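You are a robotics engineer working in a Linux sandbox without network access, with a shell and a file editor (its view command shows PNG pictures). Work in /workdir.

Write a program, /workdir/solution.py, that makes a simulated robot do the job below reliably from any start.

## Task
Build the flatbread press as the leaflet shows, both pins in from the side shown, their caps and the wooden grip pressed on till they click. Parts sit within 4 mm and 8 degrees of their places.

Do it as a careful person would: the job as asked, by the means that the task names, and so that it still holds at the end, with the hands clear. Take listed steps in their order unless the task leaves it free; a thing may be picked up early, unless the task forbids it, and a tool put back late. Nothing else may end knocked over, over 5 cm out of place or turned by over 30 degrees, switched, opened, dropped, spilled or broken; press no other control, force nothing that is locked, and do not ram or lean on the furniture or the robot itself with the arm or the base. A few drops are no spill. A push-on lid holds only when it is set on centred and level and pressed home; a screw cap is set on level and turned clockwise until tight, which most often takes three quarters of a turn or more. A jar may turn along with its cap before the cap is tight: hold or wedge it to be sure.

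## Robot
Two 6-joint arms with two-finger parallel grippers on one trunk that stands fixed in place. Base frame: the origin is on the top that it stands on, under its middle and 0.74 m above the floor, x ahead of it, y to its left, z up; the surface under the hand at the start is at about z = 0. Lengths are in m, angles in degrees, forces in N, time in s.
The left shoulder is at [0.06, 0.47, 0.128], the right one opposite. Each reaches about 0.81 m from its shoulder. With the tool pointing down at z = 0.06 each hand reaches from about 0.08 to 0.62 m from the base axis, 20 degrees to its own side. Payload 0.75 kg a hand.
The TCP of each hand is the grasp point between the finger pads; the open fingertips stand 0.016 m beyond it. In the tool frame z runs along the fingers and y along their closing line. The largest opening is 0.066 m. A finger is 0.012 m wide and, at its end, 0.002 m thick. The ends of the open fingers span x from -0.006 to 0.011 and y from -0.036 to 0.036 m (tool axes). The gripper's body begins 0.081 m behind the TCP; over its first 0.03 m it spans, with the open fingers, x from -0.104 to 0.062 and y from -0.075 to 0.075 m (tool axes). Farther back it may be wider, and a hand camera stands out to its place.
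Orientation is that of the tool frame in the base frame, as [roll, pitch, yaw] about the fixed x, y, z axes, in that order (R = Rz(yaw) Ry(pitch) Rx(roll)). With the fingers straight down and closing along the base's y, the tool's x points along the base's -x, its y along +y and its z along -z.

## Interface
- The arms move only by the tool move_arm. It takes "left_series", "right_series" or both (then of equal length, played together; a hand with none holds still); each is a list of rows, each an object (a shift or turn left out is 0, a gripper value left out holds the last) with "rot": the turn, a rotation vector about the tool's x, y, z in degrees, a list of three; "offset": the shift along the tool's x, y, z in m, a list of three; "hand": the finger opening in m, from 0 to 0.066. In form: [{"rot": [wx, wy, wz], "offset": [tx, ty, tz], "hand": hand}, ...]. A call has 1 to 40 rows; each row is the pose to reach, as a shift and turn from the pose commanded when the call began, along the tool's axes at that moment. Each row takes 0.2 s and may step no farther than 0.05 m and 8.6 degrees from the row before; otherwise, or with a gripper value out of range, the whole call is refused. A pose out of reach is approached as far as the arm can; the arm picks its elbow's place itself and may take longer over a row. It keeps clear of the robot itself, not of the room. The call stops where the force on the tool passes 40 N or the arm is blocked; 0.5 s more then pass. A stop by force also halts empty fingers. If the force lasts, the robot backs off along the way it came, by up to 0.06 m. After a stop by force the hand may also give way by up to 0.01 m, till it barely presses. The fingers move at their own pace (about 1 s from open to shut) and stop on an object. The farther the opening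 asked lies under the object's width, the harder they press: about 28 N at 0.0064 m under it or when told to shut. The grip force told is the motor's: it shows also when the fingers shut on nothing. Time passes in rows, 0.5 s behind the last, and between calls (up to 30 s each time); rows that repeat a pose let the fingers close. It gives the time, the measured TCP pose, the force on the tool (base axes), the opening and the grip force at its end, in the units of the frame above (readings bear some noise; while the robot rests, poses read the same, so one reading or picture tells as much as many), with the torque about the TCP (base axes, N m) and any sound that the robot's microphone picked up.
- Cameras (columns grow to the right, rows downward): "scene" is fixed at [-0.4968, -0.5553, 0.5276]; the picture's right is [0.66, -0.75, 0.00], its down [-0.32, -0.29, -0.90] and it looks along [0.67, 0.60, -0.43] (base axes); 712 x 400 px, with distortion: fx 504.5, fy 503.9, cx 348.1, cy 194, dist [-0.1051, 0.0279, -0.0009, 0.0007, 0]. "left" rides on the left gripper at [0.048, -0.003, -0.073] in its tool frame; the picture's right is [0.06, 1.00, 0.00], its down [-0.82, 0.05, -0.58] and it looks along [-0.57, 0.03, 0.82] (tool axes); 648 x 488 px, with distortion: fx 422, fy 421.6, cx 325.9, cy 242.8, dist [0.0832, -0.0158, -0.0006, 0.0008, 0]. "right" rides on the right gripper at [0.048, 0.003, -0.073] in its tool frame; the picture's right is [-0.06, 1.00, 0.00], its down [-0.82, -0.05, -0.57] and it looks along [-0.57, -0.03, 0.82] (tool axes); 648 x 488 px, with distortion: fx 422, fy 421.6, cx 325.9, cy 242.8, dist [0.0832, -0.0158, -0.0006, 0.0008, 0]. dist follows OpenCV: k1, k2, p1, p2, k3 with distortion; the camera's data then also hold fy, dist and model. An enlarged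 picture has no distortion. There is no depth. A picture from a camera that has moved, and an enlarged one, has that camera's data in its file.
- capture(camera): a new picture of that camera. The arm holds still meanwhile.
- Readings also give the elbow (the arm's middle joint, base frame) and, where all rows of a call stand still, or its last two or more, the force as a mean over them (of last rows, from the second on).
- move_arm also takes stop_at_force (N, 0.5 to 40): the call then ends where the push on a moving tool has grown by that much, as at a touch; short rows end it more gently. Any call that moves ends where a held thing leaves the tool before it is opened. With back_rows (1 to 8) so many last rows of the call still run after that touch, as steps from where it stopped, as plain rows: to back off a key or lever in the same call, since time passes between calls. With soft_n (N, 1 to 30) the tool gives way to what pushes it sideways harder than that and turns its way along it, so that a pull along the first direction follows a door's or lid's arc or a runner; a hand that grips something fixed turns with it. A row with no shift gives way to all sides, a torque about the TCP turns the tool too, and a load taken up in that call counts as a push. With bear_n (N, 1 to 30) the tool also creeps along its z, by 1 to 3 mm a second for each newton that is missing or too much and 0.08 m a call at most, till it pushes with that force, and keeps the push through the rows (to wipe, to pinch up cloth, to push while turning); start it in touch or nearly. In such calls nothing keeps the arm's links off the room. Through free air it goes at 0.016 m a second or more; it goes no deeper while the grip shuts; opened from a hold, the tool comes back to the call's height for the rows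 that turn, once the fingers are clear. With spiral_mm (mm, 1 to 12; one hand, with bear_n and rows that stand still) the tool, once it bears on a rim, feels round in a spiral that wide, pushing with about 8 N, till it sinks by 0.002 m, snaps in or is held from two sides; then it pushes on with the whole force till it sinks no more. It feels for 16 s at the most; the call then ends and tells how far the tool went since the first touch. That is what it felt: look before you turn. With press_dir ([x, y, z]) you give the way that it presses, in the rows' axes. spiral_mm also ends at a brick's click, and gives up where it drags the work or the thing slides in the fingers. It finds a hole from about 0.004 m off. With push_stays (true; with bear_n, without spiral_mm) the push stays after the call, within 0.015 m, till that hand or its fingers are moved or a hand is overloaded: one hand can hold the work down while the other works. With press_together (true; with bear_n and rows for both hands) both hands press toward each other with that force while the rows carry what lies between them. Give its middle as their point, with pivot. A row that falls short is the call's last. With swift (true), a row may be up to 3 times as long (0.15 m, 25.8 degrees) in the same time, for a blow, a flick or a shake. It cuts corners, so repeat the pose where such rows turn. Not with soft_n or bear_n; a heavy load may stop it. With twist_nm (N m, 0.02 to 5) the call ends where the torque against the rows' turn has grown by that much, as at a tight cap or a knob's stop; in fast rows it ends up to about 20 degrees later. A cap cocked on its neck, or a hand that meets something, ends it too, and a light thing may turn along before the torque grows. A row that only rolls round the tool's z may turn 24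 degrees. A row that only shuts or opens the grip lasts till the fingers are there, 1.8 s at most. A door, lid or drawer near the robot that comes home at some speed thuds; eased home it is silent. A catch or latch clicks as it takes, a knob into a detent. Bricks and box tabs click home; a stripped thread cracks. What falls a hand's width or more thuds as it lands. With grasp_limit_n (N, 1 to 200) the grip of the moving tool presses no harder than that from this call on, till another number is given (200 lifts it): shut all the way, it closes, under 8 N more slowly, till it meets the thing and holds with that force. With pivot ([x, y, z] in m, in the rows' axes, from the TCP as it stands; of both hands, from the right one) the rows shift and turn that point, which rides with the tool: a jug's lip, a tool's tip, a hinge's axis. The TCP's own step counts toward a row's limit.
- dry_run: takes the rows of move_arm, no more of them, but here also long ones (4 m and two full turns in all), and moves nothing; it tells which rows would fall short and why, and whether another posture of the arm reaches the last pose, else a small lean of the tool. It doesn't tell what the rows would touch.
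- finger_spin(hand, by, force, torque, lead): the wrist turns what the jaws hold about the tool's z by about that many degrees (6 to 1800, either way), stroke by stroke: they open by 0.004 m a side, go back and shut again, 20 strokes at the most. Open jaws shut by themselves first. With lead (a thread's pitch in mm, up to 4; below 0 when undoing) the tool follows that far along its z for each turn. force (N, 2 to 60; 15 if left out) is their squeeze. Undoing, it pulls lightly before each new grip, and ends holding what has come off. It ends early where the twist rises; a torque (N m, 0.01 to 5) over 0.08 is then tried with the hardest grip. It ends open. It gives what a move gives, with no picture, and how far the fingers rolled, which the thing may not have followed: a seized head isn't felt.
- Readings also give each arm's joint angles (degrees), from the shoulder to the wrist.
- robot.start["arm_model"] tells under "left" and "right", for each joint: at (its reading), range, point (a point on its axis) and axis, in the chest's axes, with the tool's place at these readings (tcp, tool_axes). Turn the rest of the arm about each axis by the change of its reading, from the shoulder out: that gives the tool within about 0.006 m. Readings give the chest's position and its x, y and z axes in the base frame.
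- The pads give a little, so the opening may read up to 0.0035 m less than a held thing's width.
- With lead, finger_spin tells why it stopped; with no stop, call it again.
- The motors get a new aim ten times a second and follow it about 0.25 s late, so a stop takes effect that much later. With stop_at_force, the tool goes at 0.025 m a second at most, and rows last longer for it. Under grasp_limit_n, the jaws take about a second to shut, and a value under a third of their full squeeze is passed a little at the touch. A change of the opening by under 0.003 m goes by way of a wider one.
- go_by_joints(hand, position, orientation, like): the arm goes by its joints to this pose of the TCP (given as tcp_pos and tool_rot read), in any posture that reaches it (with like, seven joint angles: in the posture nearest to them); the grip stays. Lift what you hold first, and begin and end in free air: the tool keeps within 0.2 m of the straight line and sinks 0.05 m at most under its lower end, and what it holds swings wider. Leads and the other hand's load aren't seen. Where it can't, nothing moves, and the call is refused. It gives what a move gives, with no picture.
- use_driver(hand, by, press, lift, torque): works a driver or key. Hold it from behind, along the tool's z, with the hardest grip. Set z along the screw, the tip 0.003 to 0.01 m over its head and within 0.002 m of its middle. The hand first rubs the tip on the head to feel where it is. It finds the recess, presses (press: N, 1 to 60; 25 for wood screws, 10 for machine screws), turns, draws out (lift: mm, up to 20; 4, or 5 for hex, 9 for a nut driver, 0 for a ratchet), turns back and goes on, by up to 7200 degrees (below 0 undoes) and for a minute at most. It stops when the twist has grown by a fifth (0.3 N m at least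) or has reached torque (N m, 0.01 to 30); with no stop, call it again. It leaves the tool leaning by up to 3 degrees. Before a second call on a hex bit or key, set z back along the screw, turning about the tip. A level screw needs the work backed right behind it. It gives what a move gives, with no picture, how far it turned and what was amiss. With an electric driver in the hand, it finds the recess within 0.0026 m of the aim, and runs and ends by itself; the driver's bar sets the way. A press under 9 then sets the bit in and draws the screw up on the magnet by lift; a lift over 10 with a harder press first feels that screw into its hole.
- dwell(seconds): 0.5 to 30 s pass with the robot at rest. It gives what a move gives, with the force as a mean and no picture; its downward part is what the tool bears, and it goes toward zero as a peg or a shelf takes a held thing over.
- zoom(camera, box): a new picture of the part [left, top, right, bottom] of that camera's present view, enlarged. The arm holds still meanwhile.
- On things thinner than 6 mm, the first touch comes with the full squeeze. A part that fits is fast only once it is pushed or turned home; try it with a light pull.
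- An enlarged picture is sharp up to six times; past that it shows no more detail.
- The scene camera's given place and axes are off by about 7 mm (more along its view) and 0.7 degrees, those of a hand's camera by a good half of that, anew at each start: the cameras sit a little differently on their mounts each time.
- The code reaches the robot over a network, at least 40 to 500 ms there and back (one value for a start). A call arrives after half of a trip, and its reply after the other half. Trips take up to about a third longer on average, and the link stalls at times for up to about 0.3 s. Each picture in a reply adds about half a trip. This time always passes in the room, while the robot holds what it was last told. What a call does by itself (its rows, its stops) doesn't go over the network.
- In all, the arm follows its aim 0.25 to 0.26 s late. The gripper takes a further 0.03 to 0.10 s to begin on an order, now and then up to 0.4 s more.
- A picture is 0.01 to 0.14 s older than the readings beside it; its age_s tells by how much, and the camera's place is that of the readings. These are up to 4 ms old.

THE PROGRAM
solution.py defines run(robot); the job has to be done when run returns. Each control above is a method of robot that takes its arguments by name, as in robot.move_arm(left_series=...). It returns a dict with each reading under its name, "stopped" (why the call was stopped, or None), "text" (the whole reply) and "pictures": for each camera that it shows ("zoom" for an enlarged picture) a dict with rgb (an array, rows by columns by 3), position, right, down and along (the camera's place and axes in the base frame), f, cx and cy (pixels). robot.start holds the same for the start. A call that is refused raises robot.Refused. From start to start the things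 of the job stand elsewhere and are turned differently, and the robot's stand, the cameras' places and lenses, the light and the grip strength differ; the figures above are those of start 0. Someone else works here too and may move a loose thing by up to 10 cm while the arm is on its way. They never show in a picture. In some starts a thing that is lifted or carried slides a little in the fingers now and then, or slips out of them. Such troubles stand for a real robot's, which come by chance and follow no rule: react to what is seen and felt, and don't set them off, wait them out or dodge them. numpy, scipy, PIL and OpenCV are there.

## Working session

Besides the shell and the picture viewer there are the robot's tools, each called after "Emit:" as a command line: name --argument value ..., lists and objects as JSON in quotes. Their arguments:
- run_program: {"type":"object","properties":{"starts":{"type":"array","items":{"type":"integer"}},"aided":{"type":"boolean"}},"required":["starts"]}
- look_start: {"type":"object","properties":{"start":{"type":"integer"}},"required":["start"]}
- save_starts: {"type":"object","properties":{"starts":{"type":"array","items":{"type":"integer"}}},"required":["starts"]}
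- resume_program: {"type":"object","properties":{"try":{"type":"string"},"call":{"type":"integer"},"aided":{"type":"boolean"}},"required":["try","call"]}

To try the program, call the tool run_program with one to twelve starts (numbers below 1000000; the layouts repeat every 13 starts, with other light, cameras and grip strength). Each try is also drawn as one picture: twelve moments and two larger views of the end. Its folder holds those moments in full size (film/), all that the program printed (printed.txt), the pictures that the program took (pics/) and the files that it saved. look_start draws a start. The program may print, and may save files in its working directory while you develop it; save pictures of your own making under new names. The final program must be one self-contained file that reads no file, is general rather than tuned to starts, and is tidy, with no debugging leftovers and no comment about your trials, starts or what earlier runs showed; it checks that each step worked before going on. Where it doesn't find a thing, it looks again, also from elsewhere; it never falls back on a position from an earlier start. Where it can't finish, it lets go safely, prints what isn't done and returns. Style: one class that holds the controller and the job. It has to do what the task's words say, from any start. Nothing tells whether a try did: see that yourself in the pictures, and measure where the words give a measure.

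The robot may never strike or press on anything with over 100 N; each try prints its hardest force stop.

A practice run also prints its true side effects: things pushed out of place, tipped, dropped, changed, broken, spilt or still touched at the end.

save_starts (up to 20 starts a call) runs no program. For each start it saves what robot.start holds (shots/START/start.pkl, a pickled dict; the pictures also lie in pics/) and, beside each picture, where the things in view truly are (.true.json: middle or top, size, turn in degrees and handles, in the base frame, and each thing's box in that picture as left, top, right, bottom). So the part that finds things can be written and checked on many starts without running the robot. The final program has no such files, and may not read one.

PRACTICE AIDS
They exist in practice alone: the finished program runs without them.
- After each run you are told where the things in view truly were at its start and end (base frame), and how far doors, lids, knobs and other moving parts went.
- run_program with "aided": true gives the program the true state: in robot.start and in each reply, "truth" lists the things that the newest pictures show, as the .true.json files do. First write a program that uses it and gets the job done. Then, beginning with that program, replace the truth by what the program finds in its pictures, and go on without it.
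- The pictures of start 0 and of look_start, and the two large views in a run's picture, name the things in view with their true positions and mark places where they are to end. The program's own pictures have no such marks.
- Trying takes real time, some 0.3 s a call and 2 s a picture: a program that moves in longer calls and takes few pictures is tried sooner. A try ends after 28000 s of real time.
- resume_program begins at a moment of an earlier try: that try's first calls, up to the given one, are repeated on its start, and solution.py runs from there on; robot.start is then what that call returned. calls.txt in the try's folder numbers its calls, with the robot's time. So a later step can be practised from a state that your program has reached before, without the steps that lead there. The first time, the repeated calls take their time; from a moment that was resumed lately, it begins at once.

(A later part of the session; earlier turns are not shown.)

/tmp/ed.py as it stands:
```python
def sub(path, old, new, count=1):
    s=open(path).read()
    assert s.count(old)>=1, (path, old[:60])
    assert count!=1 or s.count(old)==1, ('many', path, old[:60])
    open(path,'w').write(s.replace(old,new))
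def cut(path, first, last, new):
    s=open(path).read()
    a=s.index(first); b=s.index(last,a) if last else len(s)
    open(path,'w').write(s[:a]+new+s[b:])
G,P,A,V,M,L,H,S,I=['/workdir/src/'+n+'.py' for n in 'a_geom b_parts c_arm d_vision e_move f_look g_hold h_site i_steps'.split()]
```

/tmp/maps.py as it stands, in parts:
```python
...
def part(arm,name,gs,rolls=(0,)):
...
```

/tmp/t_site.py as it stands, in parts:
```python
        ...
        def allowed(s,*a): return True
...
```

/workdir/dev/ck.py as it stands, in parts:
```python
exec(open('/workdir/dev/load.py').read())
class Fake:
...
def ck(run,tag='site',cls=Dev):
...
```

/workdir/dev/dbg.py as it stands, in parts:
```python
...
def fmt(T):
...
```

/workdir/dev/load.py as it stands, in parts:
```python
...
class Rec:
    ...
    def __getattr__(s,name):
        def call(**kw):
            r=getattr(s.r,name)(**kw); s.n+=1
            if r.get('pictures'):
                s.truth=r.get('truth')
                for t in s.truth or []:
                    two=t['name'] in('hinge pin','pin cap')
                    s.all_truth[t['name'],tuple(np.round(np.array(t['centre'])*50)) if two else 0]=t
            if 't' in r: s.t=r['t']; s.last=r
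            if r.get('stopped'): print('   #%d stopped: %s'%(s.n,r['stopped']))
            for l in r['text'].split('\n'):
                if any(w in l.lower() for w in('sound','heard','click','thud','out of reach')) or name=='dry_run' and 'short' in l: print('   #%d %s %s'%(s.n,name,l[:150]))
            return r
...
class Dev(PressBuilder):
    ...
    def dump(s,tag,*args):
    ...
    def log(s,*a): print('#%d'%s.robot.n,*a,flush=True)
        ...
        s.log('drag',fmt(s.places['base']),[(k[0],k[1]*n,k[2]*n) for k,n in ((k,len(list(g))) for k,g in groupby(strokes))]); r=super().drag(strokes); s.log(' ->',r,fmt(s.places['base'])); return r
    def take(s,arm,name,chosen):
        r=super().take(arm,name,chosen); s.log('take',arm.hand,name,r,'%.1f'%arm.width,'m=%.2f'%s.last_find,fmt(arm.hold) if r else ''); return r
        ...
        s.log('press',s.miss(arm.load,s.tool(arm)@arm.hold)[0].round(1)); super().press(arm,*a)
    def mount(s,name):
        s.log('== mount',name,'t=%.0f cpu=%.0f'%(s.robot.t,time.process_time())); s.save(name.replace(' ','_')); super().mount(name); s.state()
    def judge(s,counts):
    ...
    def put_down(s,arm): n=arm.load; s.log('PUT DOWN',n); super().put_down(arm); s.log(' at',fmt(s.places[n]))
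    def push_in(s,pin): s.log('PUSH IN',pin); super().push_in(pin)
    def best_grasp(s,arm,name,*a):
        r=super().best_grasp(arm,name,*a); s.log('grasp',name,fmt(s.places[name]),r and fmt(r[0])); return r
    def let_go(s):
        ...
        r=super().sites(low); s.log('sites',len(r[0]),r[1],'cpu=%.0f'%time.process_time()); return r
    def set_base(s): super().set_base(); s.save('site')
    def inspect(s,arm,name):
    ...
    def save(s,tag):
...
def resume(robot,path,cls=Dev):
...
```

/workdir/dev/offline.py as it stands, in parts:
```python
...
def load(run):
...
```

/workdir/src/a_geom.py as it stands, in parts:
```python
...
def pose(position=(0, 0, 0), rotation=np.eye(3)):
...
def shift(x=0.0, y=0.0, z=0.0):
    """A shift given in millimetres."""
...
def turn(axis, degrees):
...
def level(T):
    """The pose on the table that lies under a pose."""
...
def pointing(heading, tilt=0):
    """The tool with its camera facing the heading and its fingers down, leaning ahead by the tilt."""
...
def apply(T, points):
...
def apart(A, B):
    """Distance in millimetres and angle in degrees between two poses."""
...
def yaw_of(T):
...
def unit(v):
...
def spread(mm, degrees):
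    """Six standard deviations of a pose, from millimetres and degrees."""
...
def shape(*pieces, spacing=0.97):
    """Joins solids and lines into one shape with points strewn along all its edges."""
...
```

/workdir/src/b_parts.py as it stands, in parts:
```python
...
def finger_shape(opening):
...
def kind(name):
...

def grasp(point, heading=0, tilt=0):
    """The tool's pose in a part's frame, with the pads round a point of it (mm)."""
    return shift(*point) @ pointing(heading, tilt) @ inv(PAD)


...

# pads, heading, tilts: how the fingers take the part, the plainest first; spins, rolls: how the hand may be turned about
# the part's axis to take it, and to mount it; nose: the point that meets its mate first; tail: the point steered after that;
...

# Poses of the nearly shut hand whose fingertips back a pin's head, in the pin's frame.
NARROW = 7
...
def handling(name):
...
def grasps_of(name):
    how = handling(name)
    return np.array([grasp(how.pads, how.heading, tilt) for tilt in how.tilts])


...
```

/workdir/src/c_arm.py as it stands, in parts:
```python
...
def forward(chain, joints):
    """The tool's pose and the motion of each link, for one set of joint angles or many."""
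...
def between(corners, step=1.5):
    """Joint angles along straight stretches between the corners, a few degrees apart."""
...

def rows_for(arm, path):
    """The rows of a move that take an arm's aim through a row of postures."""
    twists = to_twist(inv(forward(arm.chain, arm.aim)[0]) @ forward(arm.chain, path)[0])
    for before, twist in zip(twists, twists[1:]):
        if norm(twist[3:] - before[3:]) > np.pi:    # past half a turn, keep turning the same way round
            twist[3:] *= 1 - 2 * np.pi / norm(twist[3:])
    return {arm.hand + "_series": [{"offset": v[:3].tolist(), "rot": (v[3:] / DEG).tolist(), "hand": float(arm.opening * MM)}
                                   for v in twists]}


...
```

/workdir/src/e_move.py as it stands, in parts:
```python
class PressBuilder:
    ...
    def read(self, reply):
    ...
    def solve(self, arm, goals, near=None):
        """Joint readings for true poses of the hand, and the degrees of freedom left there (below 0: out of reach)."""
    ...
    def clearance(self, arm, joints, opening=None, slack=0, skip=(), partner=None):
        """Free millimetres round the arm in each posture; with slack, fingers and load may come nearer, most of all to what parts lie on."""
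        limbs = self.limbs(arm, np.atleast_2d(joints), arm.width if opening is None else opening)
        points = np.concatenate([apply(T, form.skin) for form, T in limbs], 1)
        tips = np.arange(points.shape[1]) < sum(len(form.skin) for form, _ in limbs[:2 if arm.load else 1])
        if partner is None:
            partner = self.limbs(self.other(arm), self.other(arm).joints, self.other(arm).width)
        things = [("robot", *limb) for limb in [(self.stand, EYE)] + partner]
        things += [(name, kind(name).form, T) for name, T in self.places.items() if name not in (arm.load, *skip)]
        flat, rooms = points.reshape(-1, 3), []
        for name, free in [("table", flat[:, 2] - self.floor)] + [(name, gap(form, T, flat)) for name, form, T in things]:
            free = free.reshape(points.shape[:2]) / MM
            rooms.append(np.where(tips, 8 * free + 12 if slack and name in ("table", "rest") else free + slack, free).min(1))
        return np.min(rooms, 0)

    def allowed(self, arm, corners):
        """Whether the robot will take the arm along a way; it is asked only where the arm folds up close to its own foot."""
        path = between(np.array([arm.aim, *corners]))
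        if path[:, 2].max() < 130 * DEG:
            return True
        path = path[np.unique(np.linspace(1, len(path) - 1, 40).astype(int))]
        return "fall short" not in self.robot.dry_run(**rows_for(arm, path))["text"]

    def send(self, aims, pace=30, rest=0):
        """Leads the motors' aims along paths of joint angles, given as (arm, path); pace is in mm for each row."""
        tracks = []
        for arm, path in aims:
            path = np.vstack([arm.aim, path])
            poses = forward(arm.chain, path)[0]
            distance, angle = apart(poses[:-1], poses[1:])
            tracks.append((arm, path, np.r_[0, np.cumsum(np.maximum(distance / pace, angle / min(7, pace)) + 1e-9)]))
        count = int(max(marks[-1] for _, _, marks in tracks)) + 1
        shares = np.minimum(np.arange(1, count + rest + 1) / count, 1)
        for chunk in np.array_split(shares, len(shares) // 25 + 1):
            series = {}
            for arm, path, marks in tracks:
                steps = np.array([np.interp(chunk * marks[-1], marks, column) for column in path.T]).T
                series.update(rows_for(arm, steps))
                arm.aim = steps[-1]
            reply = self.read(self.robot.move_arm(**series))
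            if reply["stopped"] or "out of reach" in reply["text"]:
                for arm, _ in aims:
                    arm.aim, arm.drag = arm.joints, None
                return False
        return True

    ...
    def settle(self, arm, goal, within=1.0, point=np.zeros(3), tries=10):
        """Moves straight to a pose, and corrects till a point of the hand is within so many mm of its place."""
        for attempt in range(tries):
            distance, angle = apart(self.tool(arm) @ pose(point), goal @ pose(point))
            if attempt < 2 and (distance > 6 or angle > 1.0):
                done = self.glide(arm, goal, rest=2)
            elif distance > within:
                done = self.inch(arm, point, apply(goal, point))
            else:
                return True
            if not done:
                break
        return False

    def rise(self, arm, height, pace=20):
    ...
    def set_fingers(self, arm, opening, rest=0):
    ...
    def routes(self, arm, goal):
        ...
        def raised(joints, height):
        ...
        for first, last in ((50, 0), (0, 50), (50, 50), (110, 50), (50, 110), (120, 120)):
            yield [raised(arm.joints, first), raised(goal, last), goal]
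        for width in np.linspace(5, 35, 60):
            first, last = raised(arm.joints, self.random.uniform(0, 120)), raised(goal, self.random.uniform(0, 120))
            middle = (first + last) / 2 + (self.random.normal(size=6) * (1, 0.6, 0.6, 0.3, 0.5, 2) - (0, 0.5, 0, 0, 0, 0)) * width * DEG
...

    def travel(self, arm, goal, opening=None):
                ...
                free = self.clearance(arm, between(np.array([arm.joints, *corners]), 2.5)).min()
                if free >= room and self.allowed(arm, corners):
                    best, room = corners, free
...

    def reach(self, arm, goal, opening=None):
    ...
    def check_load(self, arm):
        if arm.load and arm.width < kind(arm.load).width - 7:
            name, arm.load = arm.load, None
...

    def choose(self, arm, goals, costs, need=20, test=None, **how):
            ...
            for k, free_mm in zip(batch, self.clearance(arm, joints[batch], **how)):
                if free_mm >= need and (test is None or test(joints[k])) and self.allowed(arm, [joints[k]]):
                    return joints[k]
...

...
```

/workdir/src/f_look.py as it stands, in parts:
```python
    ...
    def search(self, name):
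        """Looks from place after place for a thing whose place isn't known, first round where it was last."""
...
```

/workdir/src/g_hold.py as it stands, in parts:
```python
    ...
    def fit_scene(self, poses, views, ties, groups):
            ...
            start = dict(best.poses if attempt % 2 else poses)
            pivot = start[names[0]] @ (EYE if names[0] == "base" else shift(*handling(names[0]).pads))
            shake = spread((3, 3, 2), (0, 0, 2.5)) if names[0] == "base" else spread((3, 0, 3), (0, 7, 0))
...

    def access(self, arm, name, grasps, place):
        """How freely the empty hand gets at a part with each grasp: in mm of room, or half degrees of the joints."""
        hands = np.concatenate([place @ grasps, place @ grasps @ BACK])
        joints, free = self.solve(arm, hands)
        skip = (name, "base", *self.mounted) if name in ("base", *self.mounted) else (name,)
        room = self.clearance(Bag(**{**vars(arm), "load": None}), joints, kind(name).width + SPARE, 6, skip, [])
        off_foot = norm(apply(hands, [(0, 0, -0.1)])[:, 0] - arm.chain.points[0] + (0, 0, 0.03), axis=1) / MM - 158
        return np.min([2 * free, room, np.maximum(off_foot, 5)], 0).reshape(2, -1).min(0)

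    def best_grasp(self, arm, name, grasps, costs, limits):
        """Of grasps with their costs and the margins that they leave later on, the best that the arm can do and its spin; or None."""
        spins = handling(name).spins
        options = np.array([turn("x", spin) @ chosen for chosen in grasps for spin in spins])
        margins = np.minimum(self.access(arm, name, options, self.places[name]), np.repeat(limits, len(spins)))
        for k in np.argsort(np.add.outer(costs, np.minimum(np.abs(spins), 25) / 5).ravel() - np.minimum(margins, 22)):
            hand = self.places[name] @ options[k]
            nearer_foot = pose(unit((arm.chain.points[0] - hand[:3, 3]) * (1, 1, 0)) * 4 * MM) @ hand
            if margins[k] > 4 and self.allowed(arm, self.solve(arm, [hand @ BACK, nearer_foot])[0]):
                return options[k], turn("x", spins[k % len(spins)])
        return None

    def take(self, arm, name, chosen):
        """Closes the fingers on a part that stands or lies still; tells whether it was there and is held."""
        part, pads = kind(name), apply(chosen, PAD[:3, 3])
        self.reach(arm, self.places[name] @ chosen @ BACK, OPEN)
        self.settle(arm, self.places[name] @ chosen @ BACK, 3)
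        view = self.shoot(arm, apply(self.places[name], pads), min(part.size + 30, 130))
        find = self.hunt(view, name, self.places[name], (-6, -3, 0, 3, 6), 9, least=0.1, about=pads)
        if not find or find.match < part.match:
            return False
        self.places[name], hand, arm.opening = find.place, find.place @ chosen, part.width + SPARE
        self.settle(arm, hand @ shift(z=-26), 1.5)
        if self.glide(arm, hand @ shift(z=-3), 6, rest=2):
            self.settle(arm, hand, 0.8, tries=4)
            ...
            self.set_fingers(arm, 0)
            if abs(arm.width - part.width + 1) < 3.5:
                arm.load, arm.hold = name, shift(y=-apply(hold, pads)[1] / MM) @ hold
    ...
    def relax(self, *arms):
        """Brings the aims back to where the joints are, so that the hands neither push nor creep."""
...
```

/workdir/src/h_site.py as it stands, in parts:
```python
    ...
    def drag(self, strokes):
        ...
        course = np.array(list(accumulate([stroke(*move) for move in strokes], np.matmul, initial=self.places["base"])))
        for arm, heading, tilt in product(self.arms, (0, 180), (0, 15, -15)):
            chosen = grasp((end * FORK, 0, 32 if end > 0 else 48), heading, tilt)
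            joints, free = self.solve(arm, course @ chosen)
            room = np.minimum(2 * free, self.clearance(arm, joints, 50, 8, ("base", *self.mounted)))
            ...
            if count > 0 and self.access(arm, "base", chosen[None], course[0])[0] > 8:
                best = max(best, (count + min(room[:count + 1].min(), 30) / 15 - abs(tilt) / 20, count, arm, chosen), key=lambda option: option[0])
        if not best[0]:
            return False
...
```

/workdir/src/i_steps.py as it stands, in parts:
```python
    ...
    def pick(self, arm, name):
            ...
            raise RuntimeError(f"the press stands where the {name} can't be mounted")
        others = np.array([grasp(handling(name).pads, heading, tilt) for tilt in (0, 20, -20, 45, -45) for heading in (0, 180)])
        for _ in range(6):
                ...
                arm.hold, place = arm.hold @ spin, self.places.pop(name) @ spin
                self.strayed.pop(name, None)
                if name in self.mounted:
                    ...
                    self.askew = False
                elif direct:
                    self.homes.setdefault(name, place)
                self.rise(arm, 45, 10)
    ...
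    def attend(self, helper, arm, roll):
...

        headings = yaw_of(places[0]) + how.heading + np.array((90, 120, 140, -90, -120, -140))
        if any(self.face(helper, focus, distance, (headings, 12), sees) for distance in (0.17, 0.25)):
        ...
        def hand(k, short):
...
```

```bash
cd /workdir; cat > /tmp/t_map.py <<'EOF'
exec(open('/workdir/dev/ck.py').read())
b=ck('036_start38','site'); arm=b.arms[0]; off,fix=arm.offsets,arm.fix
foot=arm.chain.points[0]
rows=[]
for run,op in (('037_start38',66),('038_start38',66),('039_start38',31)):
    for spot,h,t,s,k,path,text in pickle.load(open('runs/%s/map.pkl'%run,'rb')):
        if 0<k<len(path) and "robot's body" in text.split(';')[0]:
            sh=float(re.search(r'short by ([\d.]+) m',text).group(1))
            T,links=forward(arm.chain,path[k]); rows.append((run,spot,h,t,s,sh,T,links,op,path[k]))
pickle.dump(rows,open('/tmp/rows.pkl','wb'))
from scipy.spatial import cKDTree
def radial(P):
    r=norm(P[:,:2]-foot[:2],axis=1)*1000; z=P[:,2]*1000; return r,z
dense=lambda pcs:np.vstack([shape(pc,spacing=3).core for pc in pcs])
parts=[dense([pc]) for _,pc in GRIPPER.solids]
for run,spot,h,t,s,sh,T,links,op,j in rows:
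    g=[gap(b.stand,EYE,apply(T,P),0.1).min()*1000 for P in parts[:3]]+[gap(b.stand,EYE,apply(T,dense([pc for _,pc in finger_shape(op).solids][q::2])),0.1).min()*1000 for q in (0,1)]
    print(run[:3],spot[0],'%4d %4d %4d short %.0f'%(h,t,s,sh*1000),'rail %5.1f housing %5.1f cam %5.1f finger %5.1f knuckle %5.1f'%tuple(g),'min %.0f'%min(g),'elbow %.0f'%(j[2]/DEG))
EOF
python3 /tmp/t_map.py
```

```text
037 0.128    0   10    0 short 4 rail  15.1 housing  89.9 cam  19.3 finger   8.5 knuckle  12.8 min 9 elbow 162
037 0.128    0   10   15 short 5 rail  22.0 housing  88.8 cam  12.3 finger  11.2 knuckle  20.4 min 11 elbow 165
037 0.128    0   10   30 short 3 rail  29.6 housing  90.8 cam  29.4 finger  18.1 knuckle   6.6 min 7 elbow 163
037 0.128    0   10   45 short 4 rail   7.7 housing  75.0 cam  25.1 finger  18.5 knuckle   5.3 min 5 elbow 163
037 0.128    0    0    0 short 4 rail  19.0 housing 100.0 cam  17.1 finger   2.1 knuckle  16.6 min 2 elbow 159
037 0.128    0    0   15 short 4 rail  26.1 housing 100.0 cam   8.1 finger   2.4 knuckle  23.6 min 2 elbow 161
037 0.128    0    0   30 short 4 rail  33.7 housing  84.0 cam  17.5 finger   8.3 knuckle   2.7 min 3 elbow 160
037 0.128    0    0   45 short 6 rail  12.1 housing  83.1 cam  24.2 finger  12.6 knuckle   5.0 min 5 elbow 158
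037 0.128    0  -15    0 short 3 rail  26.3 housing  89.6 cam  21.3 finger  -5.9 knuckle  17.8 min -6 elbow 154
037 0.128    0  -15   15 short 5 rail  33.0 housing  81.7 cam  17.1 finger  -7.1 knuckle  24.2 min -7 elbow 156
037 0.128    0  -15   30 short 3 rail  30.8 housing  77.9 cam  16.6 finger  -1.1 knuckle   2.3 min -1 elbow 154
037 0.128    0  -15   45 short 4 rail  19.0 housing  92.7 cam  27.8 finger   9.5 knuckle   4.6 min 5 elbow 151
037 0.128    0  -30   15 short 5 rail  40.2 housing  74.3 cam  21.9 finger  -7.4 knuckle  24.6 min -7 elbow 150
037 0.128    0  -30   30 short 4 rail  25.7 housing  76.6 cam  12.6 finger  -7.2 knuckle   1.4 min -7 elbow 150
037 0.128    0  -30   45 short 3 rail  18.9 housing  88.9 cam  25.4 finger  -3.7 knuckle  -2.3 min -4 elbow 147
037 0.128  180  -10    0 short 4 rail  15.6 housing   9.2 cam  84.5 finger  12.2 knuckle  42.1 min 9 elbow 161
037 0.128  180  -10   15 short 3 rail  38.5 housing   2.8 cam  79.7 finger  23.3 knuckle  38.3 min 3 elbow 161
037 0.128  180    0    0 short 4 rail  18.1 housing   3.9 cam  79.3 finger   7.0 knuckle  44.5 min 4 elbow 158
037 0.128  180    0   30 short 4 rail  34.4 housing   3.8 cam  85.4 finger  19.2 knuckle  41.0 min 4 elbow 157
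037 0.128  180   15    0 short 4 rail  22.9 housing   2.4 cam  63.8 finger  -5.1 knuckle  38.8 min -5 elbow 154
037 0.128  180   15   30 short 5 rail  31.7 housing  -8.1 cam  59.7 finger  -2.3 knuckle  24.5 min -8 elbow 155
037 0.128  180   15   45 short 4 rail  13.6 housing   5.2 cam  69.6 finger   0.7 knuckle  33.4 min 1 elbow 153
037 0.128  180   30    0 short 5 rail  32.9 housing  11.7 cam  53.3 finger  -7.3 knuckle  29.6 min -7 elbow 150
037 0.128  180   30   30 short 5 rail  26.6 housing   8.4 cam  53.7 finger  -7.4 knuckle  14.7 min -7 elbow 151
037 0.128  180   30   45 short 5 rail   9.5 housing  16.2 cam  50.0 finger  -7.5 knuckle  13.9 min -7 elbow 150
037 0.178    0   10    0 short 5 rail  10.0 housing  81.8 cam  63.0 finger   6.6 knuckle   3.4 min 3 elbow 158
037 0.178    0    0    0 short 5 rail  15.6 housing  93.3 cam  59.8 finger   6.3 knuckle   8.2 min 6 elbow 156
037 0.178    0    0   15 short 4 rail  29.7 housing 100.0 cam  67.8 finger  23.0 knuckle  22.9 min 23 elbow 157
037 0.178    0  -15    0 short 3 rail  19.3 housing  88.3 cam  55.2 finger   2.8 knuckle  11.5 min 3 elbow 152
037 0.178    0  -15   15 short 5 rail  24.8 housing  82.3 cam  54.1 finger  11.9 knuckle  20.0 min 12 elbow 155
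037 0.178    0  -15   30 short 5 rail  22.6 housing  69.1 cam  34.5 finger   5.0 knuckle   2.6 min 3 elbow 160
037 0.178    0  -15   45 short 3 rail   4.5 housing  77.7 cam  39.1 finger   7.9 knuckle  -7.4 min -7 elbow 161
037 0.178    0  -30    0 short 5 rail  27.1 housing  73.9 cam  55.8 finger  -5.9 knuckle  12.0 min -6 elbow 148
037 0.178    0  -30   15 short 5 rail  28.1 housing  75.2 cam  44.1 finger  -3.1 knuckle  15.0 min -3 elbow 151
037 0.178    0  -30   30 short 3 rail  18.1 housing  77.0 cam  32.2 finger  -2.8 knuckle   1.6 min -3 elbow 154
037 0.178    0  -30   45 short 5 rail   2.4 housing  86.3 cam  31.0 finger  -3.5 knuckle  -7.4 min -7 elbow 154
037 0.178    0  -45    0 short 3 rail  36.7 housing  81.4 cam  60.7 finger  -7.4 knuckle  18.2 min -7 elbow 144
037 0.178    0  -45   15 short 5 rail  23.0 housing  80.5 cam  43.3 finger  -7.3 knuckle  17.8 min -7 elbow 147
037 0.178    0  -45   30 short 6 rail  10.7 housing  80.0 cam  27.4 finger  -7.3 knuckle  -2.4 min -7 elbow 148
037 0.178    0  -45   45 short 3 rail  -3.2 housing  82.4 cam  23.8 finger  -7.4 knuckle  -7.5 min -7 elbow 148
037 0.178  180  -10    0 short 5 rail   9.0 housing  51.6 cam  83.2 finger   7.0 knuckle  16.7 min 7 elbow 158
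037 0.178  180    0    0 short 5 rail  15.7 housing  48.7 cam  78.6 finger   6.5 knuckle  22.3 min 7 elbow 156
037 0.178  180   15    0 short 4 rail  19.6 housing  55.2 cam  63.5 finger   3.3 knuckle  33.9 min 3 elbow 152
037 0.178  180   15   15 short 6 rail  25.9 housing  41.4 cam  69.8 finger  15.0 knuckle  18.1 min 15 elbow 154
037 0.178  180   30    0 short 3 rail  24.8 housing  54.0 cam  57.3 finger  -3.5 knuckle  29.5 min -3 elbow 148
037 0.178  180   30   15 short 5 rail  25.6 housing  30.4 cam  55.9 finger  -0.1 knuckle   9.8 min -0 elbow 152
037 0.178  180   45    0 short 6 rail  36.2 housing  60.5 cam  53.7 finger  -7.0 knuckle  18.3 min -7 elbow 144
037 0.178  180   45   45 short 6 rail  -3.8 housing  13.9 cam  53.7 finger  -7.1 knuckle   6.8 min -7 elbow 150
038 0.128    0   10    0 short 5 rail  15.1 housing  89.9 cam  19.3 finger   8.5 knuckle  12.8 min 9 elbow 162
038 0.128    0   10  -12 short 4 rail  23.6 housing 100.0 cam  35.2 finger  12.5 knuckle  20.2 min 12 elbow 157
038 0.128    0   10  -24 short 6 rail  27.0 housing 100.0 cam  40.5 finger   9.7 knuckle  19.9 min 10 elbow 153
038 0.128    0   10  -36 short 5 rail  30.6 housing  92.2 cam  44.3 finger  10.7 knuckle  19.1 min 11 elbow 149
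038 0.128    0    0    0 short 4 rail  21.6 housing 100.0 cam  19.8 finger   4.1 knuckle  19.0 min 4 elbow 158
038 0.128    0    0  -12 short 5 rail  26.6 housing 100.0 cam  30.8 finger   2.8 knuckle  17.7 min 3 elbow 155
038 0.128    0    0  -24 short 4 rail  30.7 housing  93.9 cam  40.9 finger   6.4 knuckle  18.9 min 6 elbow 151
038 0.128    0    0  -36 short 4 rail  33.5 housing  87.8 cam  47.0 finger  11.5 knuckle  19.1 min 12 elbow 147
038 0.128    0   -8    0 short 6 rail  25.9 housing 100.0 cam  19.1 finger  -2.8 knuckle  20.4 min -3 elbow 156
038 0.128    0   -8  -12 short 6 rail  27.9 housing  96.7 cam  27.6 finger   0.8 knuckle  14.2 min 1 elbow 153
038 0.128    0   -8  -24 short 6 rail  31.9 housing  87.4 cam  39.0 finger   6.4 knuckle  16.3 min 6 elbow 150
038 0.128    0   -8  -36 short 3 rail  35.6 housing  84.9 cam  51.6 finger  11.6 knuckle  21.7 min 12 elbow 145
038 0.128    0  -15    0 short 5 rail  31.3 housing  90.9 cam  22.4 finger  -4.8 knuckle  22.8 min -5 elbow 153
038 0.128    0  -15  -12 short 4 rail  29.8 housing  89.3 cam  29.0 finger   0.1 knuckle  16.2 min 0 elbow 151
038 0.128    0  -15  -24 short 3 rail  34.7 housing  85.8 cam  41.2 finger   6.0 knuckle  17.9 min 6 elbow 148
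038 0.128    0  -15  -36 short 4 rail  38.8 housing  84.9 cam  54.7 finger  11.4 knuckle  22.8 min 11 elbow 144
038 0.128    0  -22    0 short 4 rail  36.6 housing  83.3 cam  25.6 finger  -6.7 knuckle  25.3 min -7 elbow 151
038 0.128    0  -22  -12 short 4 rail  31.1 housing  84.0 cam  30.4 finger  -0.6 knuckle  18.6 min -1 elbow 149
038 0.128    0  -22  -24 short 5 rail  38.1 housing  84.8 cam  45.9 finger   5.6 knuckle  21.5 min 6 elbow 146
038 0.128    0  -22  -36 short 4 rail  46.0 housing  90.8 cam  59.1 finger  11.1 knuckle  29.6 min 11 elbow 142
038 0.128    0  -30    0 short 5 rail  40.7 housing  79.5 cam  27.7 finger  -7.4 knuckle  26.3 min -7 elbow 149
038 0.128    0  -30  -12 short 5 rail  36.8 housing  81.2 cam  32.7 finger  -1.3 knuckle  22.3 min -1 elbow 147
038 0.128    0  -30  -24 short 4 rail  47.4 housing  91.6 cam  54.0 finger   5.1 knuckle  29.4 min 5 elbow 143
038 0.128    0  -30  -36 short 4 rail  53.9 housing  98.8 cam  58.4 finger  10.8 knuckle  36.8 min 11 elbow 139
038 0.178    0   10    0 short 5 rail  20.7 housing  95.4 cam  66.8 finger  15.2 knuckle  17.8 min 15 elbow 155
038 0.178    0   10  -12 short 4 rail  23.4 housing 100.0 cam  62.4 finger  11.7 knuckle  18.0 min 12 elbow 151
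038 0.178    0   10  -24 short 6 rail  29.7 housing 100.0 cam  54.9 finger   5.0 knuckle  14.6 min 5 elbow 147
038 0.178    0   10  -36 short 4 rail  37.4 housing  96.0 cam  50.5 finger  10.3 knuckle  18.9 min 10 elbow 142
038 0.178    0    0    0 short 3 rail  27.0 housing 100.0 cam  73.1 finger  15.9 knuckle  23.0 min 16 elbow 153
038 0.178    0    0  -12 short 6 rail  27.7 housing 100.0 cam  72.9 finger   8.1 knuckle  19.0 min 8 elbow 149
038 0.178    0    0  -24 short 4 rail  34.9 housing  99.7 cam  64.3 finger   6.0 knuckle  19.2 min 6 elbow 145
038 0.178    0    0  -36 short 5 rail  40.3 housing  95.1 cam  56.6 finger  11.2 knuckle  23.5 min 11 elbow 141
038 0.178    0   -8    0 short 5 rail  28.0 housing  98.9 cam  68.1 finger  12.9 knuckle  22.3 min 13 elbow 152
038 0.178    0   -8  -12 short 4 rail  31.4 housing 100.0 cam  75.1 finger   6.3 knuckle  21.4 min 6 elbow 148
038 0.178    0   -8  -24 short 4 rail  38.5 housing  95.8 cam  68.4 finger   6.0 knuckle  21.9 min 6 elbow 144
038 0.178    0   -8  -36 short 4 rail  48.3 housing  93.5 cam  59.7 finger  11.3 knuckle  28.6 min 11 elbow 139
038 0.178    0  -15    0 short 3 rail  30.9 housing  89.6 cam  66.1 finger  11.1 knuckle  23.5 min 11 elbow 150
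038 0.178    0  -15  -12 short 3 rail  34.5 housing  91.4 cam  73.6 finger   4.0 knuckle  22.8 min 4 elbow 146
038 0.178    0  -15  -24 short 4 rail  39.8 housing  90.8 cam  70.2 finger   5.7 knuckle  22.8 min 6 elbow 143
038 0.178    0  -15  -36 short 4 rail  54.8 housing  92.3 cam  60.6 finger  11.1 knuckle  32.7 min 11 elbow 138
038 0.178    0  -22    0 short 4 rail  30.8 housing  82.3 cam  66.4 finger   7.2 knuckle  21.6 min 7 elbow 148
038 0.178    0  -22  -12 short 5 rail  34.4 housing  83.4 cam  70.5 finger   0.7 knuckle  20.9 min 1 elbow 145
038 0.178    0  -22  -24 short 3 rail  45.6 housing  84.8 cam  70.8 finger   5.4 knuckle  26.4 min 5 elbow 141
038 0.178    0  -22  -36 short 4 rail  60.6 housing  93.7 cam  62.5 finger  10.9 knuckle  36.4 min 11 elbow 137
038 0.178    0  -30    0 short 3 rail  36.0 housing  82.8 cam  67.8 finger   2.4 knuckle  20.9 min 2 elbow 146
038 0.178    0  -30  -12 short 6 rail  34.8 housing  78.3 cam  72.3 finger  -1.4 knuckle  18.5 min -1 elbow 144
038 0.178    0  -30  -24 short 5 rail  48.6 housing  81.4 cam  70.0 finger   4.9 knuckle  27.1 min 5 elbow 140
038 0.178    0  -30  -36 short 4 rail  63.0 housing  93.6 cam  65.1 finger  10.7 knuckle  40.1 min 11 elbow 135
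039 0.128    0    0    0 short 4 rail  20.7 housing 100.0 cam  19.0 finger   7.6 knuckle  22.2 min 8 elbow 158
039 0.128    0    0  -12 short 4 rail  27.1 housing 100.0 cam  32.6 finger   8.0 knuckle  26.0 min 8 elbow 154
039 0.128    0    0  -24 short 4 rail  31.8 housing  93.9 cam  42.7 finger   5.8 knuckle  26.9 min 6 elbow 150
039 0.128    0    0  -36 short 5 rail  33.9 housing  89.1 cam  48.8 finger   1.7 knuckle  25.4 min 2 elbow 147
039 0.128    0  -15    0 short 6 rail  25.0 housing  90.3 cam  21.7 finger  -4.1 knuckle  17.2 min -4 elbow 154
039 0.128    0  -15  -12 short 4 rail  31.1 housing  90.5 cam  31.9 finger  -1.6 knuckle  24.1 min -2 elbow 151
039 0.128    0  -15  -24 short 4 rail  35.8 housing  87.4 cam  44.3 finger  -0.4 knuckle  25.4 min -0 elbow 147
039 0.128    0  -15  -36 short 5 rail  38.6 housing  84.8 cam  55.1 finger  -0.2 knuckle  27.0 min -0 elbow 144
039 0.128   90    0    0 short 4 rail  27.0 housing  99.3 cam  48.1 finger  14.4 knuckle  16.5 min 14 elbow 155
039 0.128   90    0  -12 short 5 rail  27.1 housing 100.0 cam  48.3 finger  10.5 knuckle  23.4 min 10 elbow 152
039 0.128   90    0  -24 short 4 rail  31.8 housing  88.0 cam  48.3 finger   5.2 knuckle  29.6 min 5 elbow 148
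039 0.128   90    0  -36 short 4 rail  38.3 housing  86.1 cam  46.2 finger   1.1 knuckle  32.1 min 1 elbow 145
039 0.128  -90    0    0 short 4 rail  24.4 housing  48.7 cam  90.0 finger  15.9 knuckle  40.1 min 16 elbow 155
039 0.128  -90    0  -12 short 5 rail  27.5 housing  41.8 cam  76.4 finger  12.6 knuckle  49.5 min 13 elbow 152
039 0.128  -90    0  -24 short 4 rail  29.3 housing  42.8 cam  67.2 finger   7.4 knuckle  41.2 min 7 elbow 149
039 0.128  -90    0  -36 short 5 rail  36.3 housing  43.7 cam  68.7 finger   1.7 knuckle  30.9 min 2 elbow 146
039 0.178    0    0    0 short 4 rail  15.5 housing  95.3 cam  61.6 finger  17.7 knuckle  24.8 min 16 elbow 155
039 0.178    0    0  -12 short 6 rail  25.7 housing 100.0 cam  65.7 finger   8.8 knuckle  20.6 min 9 elbow 152
039 0.178    0    0  -24 short 5 rail  30.5 housing  95.6 cam  64.5 finger   0.0 knuckle  20.0 min 0 elbow 148
039 0.178    0    0  -36 short 4 rail  36.6 housing  90.4 cam  53.0 finger   1.4 knuckle  25.8 min 1 elbow 143
039 0.178    0  -15    0 short 4 rail  19.6 housing  88.3 cam  56.8 finger  14.3 knuckle  26.6 min 14 elbow 152
039 0.178    0  -15  -12 short 3 rail  29.3 housing  90.0 cam  64.5 finger   6.5 knuckle  25.8 min 7 elbow 148
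039 0.178    0  -15  -24 short 4 rail  36.6 housing  87.3 cam  70.7 finger  -0.0 knuckle  25.0 min -0 elbow 145
039 0.178    0  -15  -36 short 3 rail  43.8 housing  86.8 cam  59.1 finger   1.6 knuckle  33.5 min 2 elbow 140
039 0.178   90    0    0 short 5 rail  32.4 housing 100.0 cam  23.4 finger  10.9 knuckle  29.9 min 11 elbow 157
039 0.178   90    0  -12 short 6 rail  35.9 housing 100.0 cam  29.4 finger   4.7 knuckle  28.9 min 5 elbow 154
039 0.178   90    0  -24 short 6 rail  47.1 housing  88.1 cam  32.1 finger   1.9 knuckle  35.5 min 2 elbow 149
039 0.178   90    0  -36 short 4 rail  58.0 housing  93.7 cam  36.9 finger  -1.1 knuckle  46.9 min -1 elbow 144
039 0.178  -90    0    0 short 4 rail  31.6 housing  -6.1 cam  90.6 finger  15.9 knuckle  56.1 min -6 elbow 157
039 0.178  -90    0  -12 short 6 rail  35.4 housing   2.7 cam  76.0 finger   5.9 knuckle  50.0 min 3 elbow 154
039 0.178  -90    0  -24 short 4 rail  44.4 housing  14.0 cam  63.7 finger   1.2 knuckle  41.5 min 1 elbow 150
039 0.178  -90    0  -36 short 6 rail  57.7 housing  28.4 cam  61.8 finger  -2.2 knuckle  31.0 min -2 elbow 145
```

```bash
cd /workdir; cat > /tmp/e1.py <<'EOF'
exec(open('/tmp/ed.py').read())
# grasps
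sub(P,'''def grasp(point, heading=0, tilt=0):
    """The tool's pose in a part's frame, with the pads round a point of it (mm)."""
    return shift(*point) @ pointing(heading, tilt) @ inv(PAD)
''','''def fan(point, headings, tilts):
    """Poses of the tool in a part's frame, with the pads round a point of it (mm)."""
    return [shift(*point) @ pointing(heading, tilt) @ inv(PAD) for tilt in tilts for heading in headings]
''')
cut(P,"# pads, heading, tilts: how","# Poses of the nearly shut",'''# grasps: those with which the part can be mounted, the plainest first; others: those that only serve to move it;
# spins, rolls: how the hand may be turned about the part's axis to take it, and to mount it;
# nose: the point that meets its mate first; tail: the point steered after that; axis: the way it goes in;
# mouth, stop, enough: how far from its seat the two meet, the guiding ends, and it may stick;
# sight: how well it must be lined up; play: how it may lie once it is mounted.
ROLLS, LEANS, SLANTS = (0, 15, -15, 30, -30), (0, -10, 10, 20, -20), (0, 20, -20, 45, -45)
HANDLING = {
    "plate": Bag(grasps=fan((9, 0, 19), [0], LEANS), others=fan((9, 0, 19), [0, 180], SLANTS), spins=(0,), rolls=(0,),
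                 nose=(FORK, 0, LUG_HOLE), tail=(FORK, 0, LUG_HOLE), axis=(0, 0, -1), mouth=23.5, stop=2.5, enough=3.5,
                 sight=(1.5, 0.5, 9), play=spread((2, 2, 0.2), (0.2, 0.2, 2))),
    "lever": Bag(grasps=fan((104, 0, 2), [180], LEANS), others=fan((104, 0, 2), [0, 180], SLANTS), spins=(0,), rolls=(0,),
                 nose=(0, 0, 0), tail=(0, 0, 0), axis=(0, 0, -1), mouth=20, stop=2.5, enough=3.5,
                 sight=(1.5, 0.5, 9), play=spread((2, 1, 0.3), (0.3, 0.2, 3))),
    "pin": Bag(grasps=fan((-3, 0, -0.7), [0], (10, 5, 0)) + fan((-5.5, 0, 0), [0], (-8, -15)),
               others=fan((0, 0, 10.4), [90, -90], [0]) + fan((-4, 0, 0), [0, 180], SLANTS),
               spins=(0, 14, -14, 24, -24), rolls=ROLLS,
               nose=(PIN_TIP, 0, 0), tail=(0, 0, 0), axis=(1, 0, 0), mouth=54, stop=2.5, enough=7,
               sight=(9, 0.7, 0.7), play=spread((5, 0.4, 0.5), (0.1, 0.5, 0.5))),
    "cap": Bag(grasps=fan((-1, 0, 1), [0], (25, 20, 30, 35, 15, 40, 10)), others=fan((0, 0, 1), [0, 180], SLANTS),
               spins=(0, 45, -45, 90, -90, 135, -135, 180), rolls=ROLLS,
               nose=(9, 0, 0), tail=(5, 0, 0), axis=(1, 0, 0), mouth=9.5, stop=6, enough=8.1,
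               sight=(9, 0.6, 0.6), play=spread((3, 0.5, 0.5), (30, 1, 1))),
    "grip": Bag(grasps=fan((-8, 0, 0), [0], (15, 0, -15, 30, -30)), others=fan((0, 0, 0), [0, 180], SLANTS), spins=(0,), rolls=(0,),
                nose=(34, 0, 0), tail=(0, 0, 0), axis=(1, 0, 0), mouth=26, stop=3.5, enough=7,
                sight=(9, 0.6, 0.6), play=spread((5, 0.5, 0.5), (20, 0.5, 0.5))),
}

''')
sub(P,'''    how = handling(name)
    return np.array([grasp(how.pads, how.heading, tilt) for tilt in how.tilts])''','''    return np.array(handling(name).grasps)''')
sub(H,"shift(*handling(names[0]).pads))","pose(apply(grasps_of(names[0])[0], PAD[:3, 3])))")
sub(I,"yaw_of(places[0]) + how.heading + np.array((90, 120, 140, -90, -120, -140))","yaw_of(places[0] @ inv(arm.hold)) + np.array((90, 60, 40, -90, -60, -40))")
sub(S,'''        for arm, heading, tilt in product(self.arms, (0, 180), (0, 15, -15)):
            chosen = grasp((end * FORK, 0, 32 if end > 0 else 48), heading, tilt)
''','''        for arm, chosen in product(self.arms, fan((end * FORK, 0, 32 if end > 0 else 48), (0, 180), (0, 15, -15))):
''')
sub(S,'''                best = max(best, (count + min(room[:count + 1].min(), 30) / 15 - abs(tilt) / 20, count, arm, chosen), key=lambda option: option[0])
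''','''                worth = count + min(room[:count + 1].min(), 30) / 15 - 3 * abs(chosen[0, 2])
                best = max(best, (worth, count, arm, chosen), key=lambda option: option[0])
''')
# dry runs
cut(M,"    def allowed(self","    def send(",'''    def rehearse(self, arm, corners, then=()):
        """Through how many postures, after a way along corners, the robot would take the arm; below 0 if it ends on the way.

        The robot is asked only where the arm folds up close to its own foot.
        """
        way = between(np.array([arm.aim, *corners]))
        way = way[np.unique(np.linspace(1, len(way) - 1, 40 - len(then)).astype(int))]
        path = np.array([*way, *then])
        short = path[:, 2].max() > 130 * DEG and re.search(r"fall short: row (\\d+)", self.robot.dry_run(**rows_for(arm, path))["text"])
        return int(short[1]) - 1 - len(way) if short else len(then)

''')
sub(M,"if free >= room and self.allowed(arm, corners):","if free >= room and self.rehearse(arm, corners) == 0:")
sub(M,"and self.allowed(arm, [joints[k]]):","and self.rehearse(arm, wide_way(arm.aim, joints[k])) == 0:")
sub(M,'''            yield [raised(arm.joints, first), raised(goal, last), goal]
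''','''            yield [raised(arm.joints, first), raised(goal, last), goal]
        yield wide_way(arm.joints, goal)
''')
sub(A,'''def rows_for(''','''def wide_way(start, goal):
    """The corners of a way on which the arm swings and turns its wrist only while it is unfolded."""
    return [np.r_[joints[0], np.array([-20, 115, 0, 85]) * DEG, joints[5]] for joints in (start, goal)] + [goal]


def rows_for(''')
sub(M,'''            rooms.append(np.where(tips, 8 * free + 12 if slack and name in ("table", "rest") else free + slack, free).min(1))
''','''            eased = {"table": 8 * free + 12, "rest": 5 * free + 4}.get(slack and name, free + slack)
            rooms.append(np.where(tips, eased, free).min(1))
''')
sub(M,'''            if not done:
                break
        return False
''','''            if not done or (np.abs(arm.aim - arm.joints) > 3 * PLAY)[1:3].any():
                self.relax(arm)
                break
        return False
''')
cut(H,"    def access(","    def take(",'''    def access(self, arm, name, grasps, place):
        """How freely the empty hand gets at a part with each grasp: in mm of room, or half degrees of the joints."""
        joints, free = self.solve(arm, np.concatenate([place @ grasps, place @ grasps @ BACK]))
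        skip = (name, "base", *self.mounted) if name in ("base", *self.mounted) else (name,)
        room = self.clearance(Bag(**{**vars(arm), "load": None}), joints, kind(name).width + SPARE, 6, skip, [])
        return np.minimum(2 * free, room).reshape(2, -1).min(0)

    def leeway(self, arm, hand):
        """How many mm the robot would let the hand go on from a pose toward the arm's own foot."""
        toward = unit((arm.chain.points[0] - hand[:3, 3]) * (1, 1, 0))
        joints = self.solve(arm, [hand @ BACK] + [pose(toward * far * MM) @ hand for far in range(0, 26, 2)])[0]
        return 2 * self.rehearse(arm, wide_way(arm.aim, joints[0]), joints[1:]) - 2

    def bedded(self, name):
        """A part's place without the arm's errors of measure: in its groove, or exactly on what it lies on."""
        place = self.places[name]
        grooves = [T for T in self.places["rest"] @ np.array(GROOVES) if "pin" in name and max(apart(T, place)) < 9]
        return min(grooves or [level(place) @ rest for rest in kind(name).rests], key=lambda T: sum(apart(T, place)))

    def best_grasp(self, arm, name, grasps, limits):
        """Of grasps and the margins that they leave later on, the one that suits the arm best, with its spin and its margin."""
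        spins, best = handling(name).spins, Bag(worth=-np.inf, margin=0)
        options = np.array([turn("x", spin) @ chosen for chosen in grasps for spin in spins])
        margins = np.minimum(self.access(arm, name, options, self.bedded(name)), np.repeat(np.minimum(limits, 22), len(spins)))
        costs = np.add.outer(np.linspace(0, 6, len(grasps)), np.minimum(np.abs(spins), 25) / 5).ravel()
        for k in np.argsort(costs - margins):
            if margins[k] > 4 and margins[k] - costs[k] > best.worth:
                margin = min(margins[k], 1.3 * self.leeway(arm, self.places[name] @ options[k]))
                if margin > 4 and margin - costs[k] > best.worth:
                    best = Bag(worth=margin - costs[k], margin=margin, grasp=options[k], spin=turn("x", spins[k % len(spins)]))
        return best

''')
sub(H,"self.reach(arm, self.places[name] @ chosen @ BACK, OPEN)","self.reach(arm, self.places[name] @ chosen @ BACK, OPEN if part.size > 80 else part.width + SPARE)")
sub(H,"if abs(arm.width - part.width + 1) < 3.5:","if -6.5 < arm.width - part.width < 2.5:")
sub(M,"arm.width < kind(arm.load).width - 7:","arm.width < kind(arm.load).width - 7.5:")
cut(I,"        others = np.array([grasp(","                self.strayed.pop(name, None)",'''        others = handling(name).others
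        for _ in range(6):
            self.inspect(arm, name)
            self.set_fingers(arm, kind(name).width + SPARE)
            best = direct = self.best_grasp(arm, name, suited, seated)
            if direct.margin < min(10, seated.max()):
                best = max(direct, self.best_grasp(arm, name, others, np.full(len(others), 22)), key=lambda option: option.margin)
            if not best.margin:
                raise RuntimeError(f"the {name} lies where it can't be taken")
            if self.take(arm, name, best.grasp):
                arm.hold, place = arm.hold @ best.spin, self.places.pop(name) @ best.spin
''')
sub(I,"                elif direct:\n","                elif best is direct:\n")
sub(I,"                if direct:\n","                if best is direct:\n")
D='/workdir/dev/load.py'
sub(D,"r and fmt(r[0])); return r","r.margin and fmt(r.grasp),'margin %.0f'%r.margin); return r")
sub(D,''' or name=='dry_run' and 'short' in l:''',''':''')
sub(D,"    def push_in(","    def leeway(s,arm,hand):\n        n=s.robot.n; r=super().leeway(arm,hand)\n        if s.robot.n>n: print(' lw',r,end='')\n        return r\n    def push_in(")
sub(D,"    def mount(s,name):\n        s.log('== mount',name,'t=%.0f cpu=%.0f'%(s.robot.t,time.process_time())); s.save(name.replace(' ','_'));","    def mount(s,name):\n        s.log('== mount',name,'t=%.0f cpu=%.0f'%(s.robot.t,time.process_time())); s.save(name.replace(' ','_')+'_%d'%s.robot.n);")
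sub(D,"    def set_base(s): super().set_base(); s.save('site')","    def set_base(s): super().set_base(); s.save('site' if not s.mishaps else 'site_%d'%s.robot.n)")
EOF
python3 /tmp/e1.py && grep -n "grasp(\|\.pads\|\.tilts\|\.heading\|allowed" src/*.py; ls runs/036_start38/*.pkl
cat > solution.py <<'EOF'
exec(open('/workdir/dev/load.py').read())
def run(robot):
    b=resume(robot,'036_start38/ck_high_pin.pkl'); b.read(robot.start); b.robot.n=365; b.mishaps=0; b.strayed={}
    for a in b.arms: a.aim=a.joints; a.drag=None
    b.mount('high pin'); b.mount('high cap')
EOF
```

```text
src/g_hold.py:83:    def best_grasp(self, arm, name, grasps, limits):
src/i_steps.py:24:            best = direct = self.best_grasp(arm, name, suited, seated)
src/i_steps.py:26:                best = max(direct, self.best_grasp(arm, name, others, np.full(len(others), 22)), key=lambda option: option.margin)
runs/036_start38/ck_high_pin.pkl
runs/036_start38/ck_lever.pkl
runs/036_start38/ck_low_cap.pkl
runs/036_start38/ck_low_pin.pkl
runs/036_start38/ck_plate.pkl
runs/036_start38/ck_site.pkl
runs/036_start38/ck_survey.pkl
```

Emit:
resume_program --try "036_start38" --call 365 --aided true

```text
start 38: the program ran to its end; ended at 734 s after 177 calls; force stops 0; side effects: none; picture: runs/040_start38/film.png
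truly, at the start (base frame, m): press base middle [0.15, -0.006, 0.033], turned -5.0 degrees; press plate middle [0.067, -0.26, 0.013], turned -80.0 degrees; press lever middle [0.056, 0.235, 0.008], turned 91.0 degrees; hinge pin middle [0.192, 0.326, 0.016], turned 180.0 degrees; hinge pin middle [0.128, 0.326, 0.016], turned 180.0 degrees; wooden grip middle [0.064, 0.182, 0.012], turned 76.0 degrees; pin cap middle [0.272, -0.097, 0.01], turned 159.0 degrees; pin cap middle [0.249, -0.188, 0.01], turned 152.0 degrees
truly, at the end (base frame, m): press base middle [0.192, 0.021, 0.033], turned -15.0 degrees; press plate middle [0.196, 0.036, 0.033], turned -15.0 degrees; press lever middle [0.196, 0.036, 0.054], turned -15.0 degrees; hinge pin middle [0.218, 0.114, 0.033], turned 76.0 degrees; hinge pin middle [0.169, -0.073, 0.053], turned 76.0 degrees; wooden grip middle [0.064, 0.182, 0.012], turned 76.0 degrees; pin cap middle [0.137, -0.065, 0.053], turned -105.0 degrees; pin cap middle [0.186, 0.122, 0.033], turned -104.0 degrees
.9  -0.3  -0.8] [16.  -0.4  0.5] 0.96(53) 0.93(221) | 0.88(287) 0.92(214)
#443    look [-57.4   0.5   1. ] [14.6 -0.3  0.2] 0.97(81) 0.87(176) | 0.91(287) 0.96(120)
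#447    look [-57.3   0.4  -0.2] [15.1 -0.  -0. ] 0.99(79) 0.84(186) | 0.90(287) 0.96(121)
#450    look [-52.1  -0.1   0.1] [13.8 -0.7  0. ] 0.98(84) 0.87(175) | 0.89(287) 0.96(134)
#453    look [-50.4  -0.5   0.6] [14.6  0.1  0.2] 0.97(82) 0.86(169) | 0.90(286) 0.96(134)
#456    look [-50.6  -0.6   0.7] [14.6  0.3  0.8] 0.98(80) 0.89(167) | 0.89(284) 0.96(135)
#459    look [-47.5   0.6  -0.4] [14.4  0.6  0.4] 0.95(63) 0.90(166) | 0.90(286) 0.96(134)
#463    look [-39.9   0.5  -0.3] [14.3  0.3  0.5] 0.98(75) 0.91(179) | 0.93(285) 0.95(125)
#467    look [-32.6   0.5  -0.3] [14.2  0.2  0.3] 0.98(92) 0.87(163) | 0.89(254) 0.93(108)
#471    look [-24.8   0.6  -0.2] [14.2  0.3  0.4] 0.97(104) 0.90(147) | 0.86(232) 0.94(87)
#475    look [-17.5   0.2   0.2] [14.2 -0.1  0.4] 0.96(106) 0.91(134) | 0.88(224) 0.92(63)
#479    look [-9.8  1.4  0.9] [14.1 -0.8  1.2] 0.99(106) 0.91(119) | 0.90(221) 0.76(81)
#483    look [-3.5  1.   0.3] [14.1  0.   1.2] 0.99(92) 0.84(111) | 0.89(206) 0.79(66)
#487 judge lever 0.77(122) [-0.4  0.2 -0.7] high pin 0.89(328) [-3.5  0.1  0.3] swing -0.2
#489 state base [189.1 22.8 1.2 | -0.4 -0.6 75.5] lever [-0.4 0.2 -0.7 | 0.1 -0.1 -0.1] high pin [-3.5 0.1 0.3 | -0.0 -1.1 0.0]
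#489 == mount high cap t=652 cpu=13
#491 inspect high cap moved 5 mm 180 deg
#492 grasp high cap [271.6 -93.8 9.5 | -0.3 0.3 68.7] [-1.1 0.0 11.6 | 180.0 20.0 180.0] margin 17
#500 take right high cap True 18.4 m=0.99 [3.1 -0.0 10.9 | 179.7 -19.3 179.8]
#501 NO HELPER
#506    look [-27.2  -1.   -0.5] [31.1 -0.2  0.1] 0.94(192) 0.90(77) 0.99(128)
#511    look [-12.1  -0.2   1.4] [31.1  0.4  0.3] 0.89(181) 0.90(40) 0.98(130)
#515    look [-13.3   0.8   0.5] [31.1  0.7 -0.5] 0.96(165) 0.89(38) 0.98(130)
#517    look [-13.5   0.6   0.2] [31.2  0.7 -0.4] 0.94(166) 0.87(39) 0.98(129)
#519    look [-7.6 -0.1 -0. ] [31.1  0.5  0.2] 0.96(163) 0.93(40) 0.98(130)
#521    look [-6.5 -0.3 -0.2] [31.   0.4  0.3] 0.96(166) 0.93(40) 0.98(130)
#528    look [-6.5  0.5 -1. ] [30.7 -0.1  0.1] 0.93(183) 0.85(41) 0.98(130) | 0.98(266) 0.98(97) 0.00(0)
#533 press [-6.3  0.3 -1.1]
   #535 move_arm heard: snap
#540 judge high pin 1.00(52) [-1.4  0.2 -0.9] high cap 0.98(183) [ 0.9 -0.  -0.3] swing -1.1
#542 state base [190.7 22.9 -0.2 | 0.0 0.1 75.2] high pin [-1.4 0.2 -0.9 | -0.0 -0.1 0.3] high cap [2.2 -0.2 -1.1 | 30.7 0.5 0.8]
```

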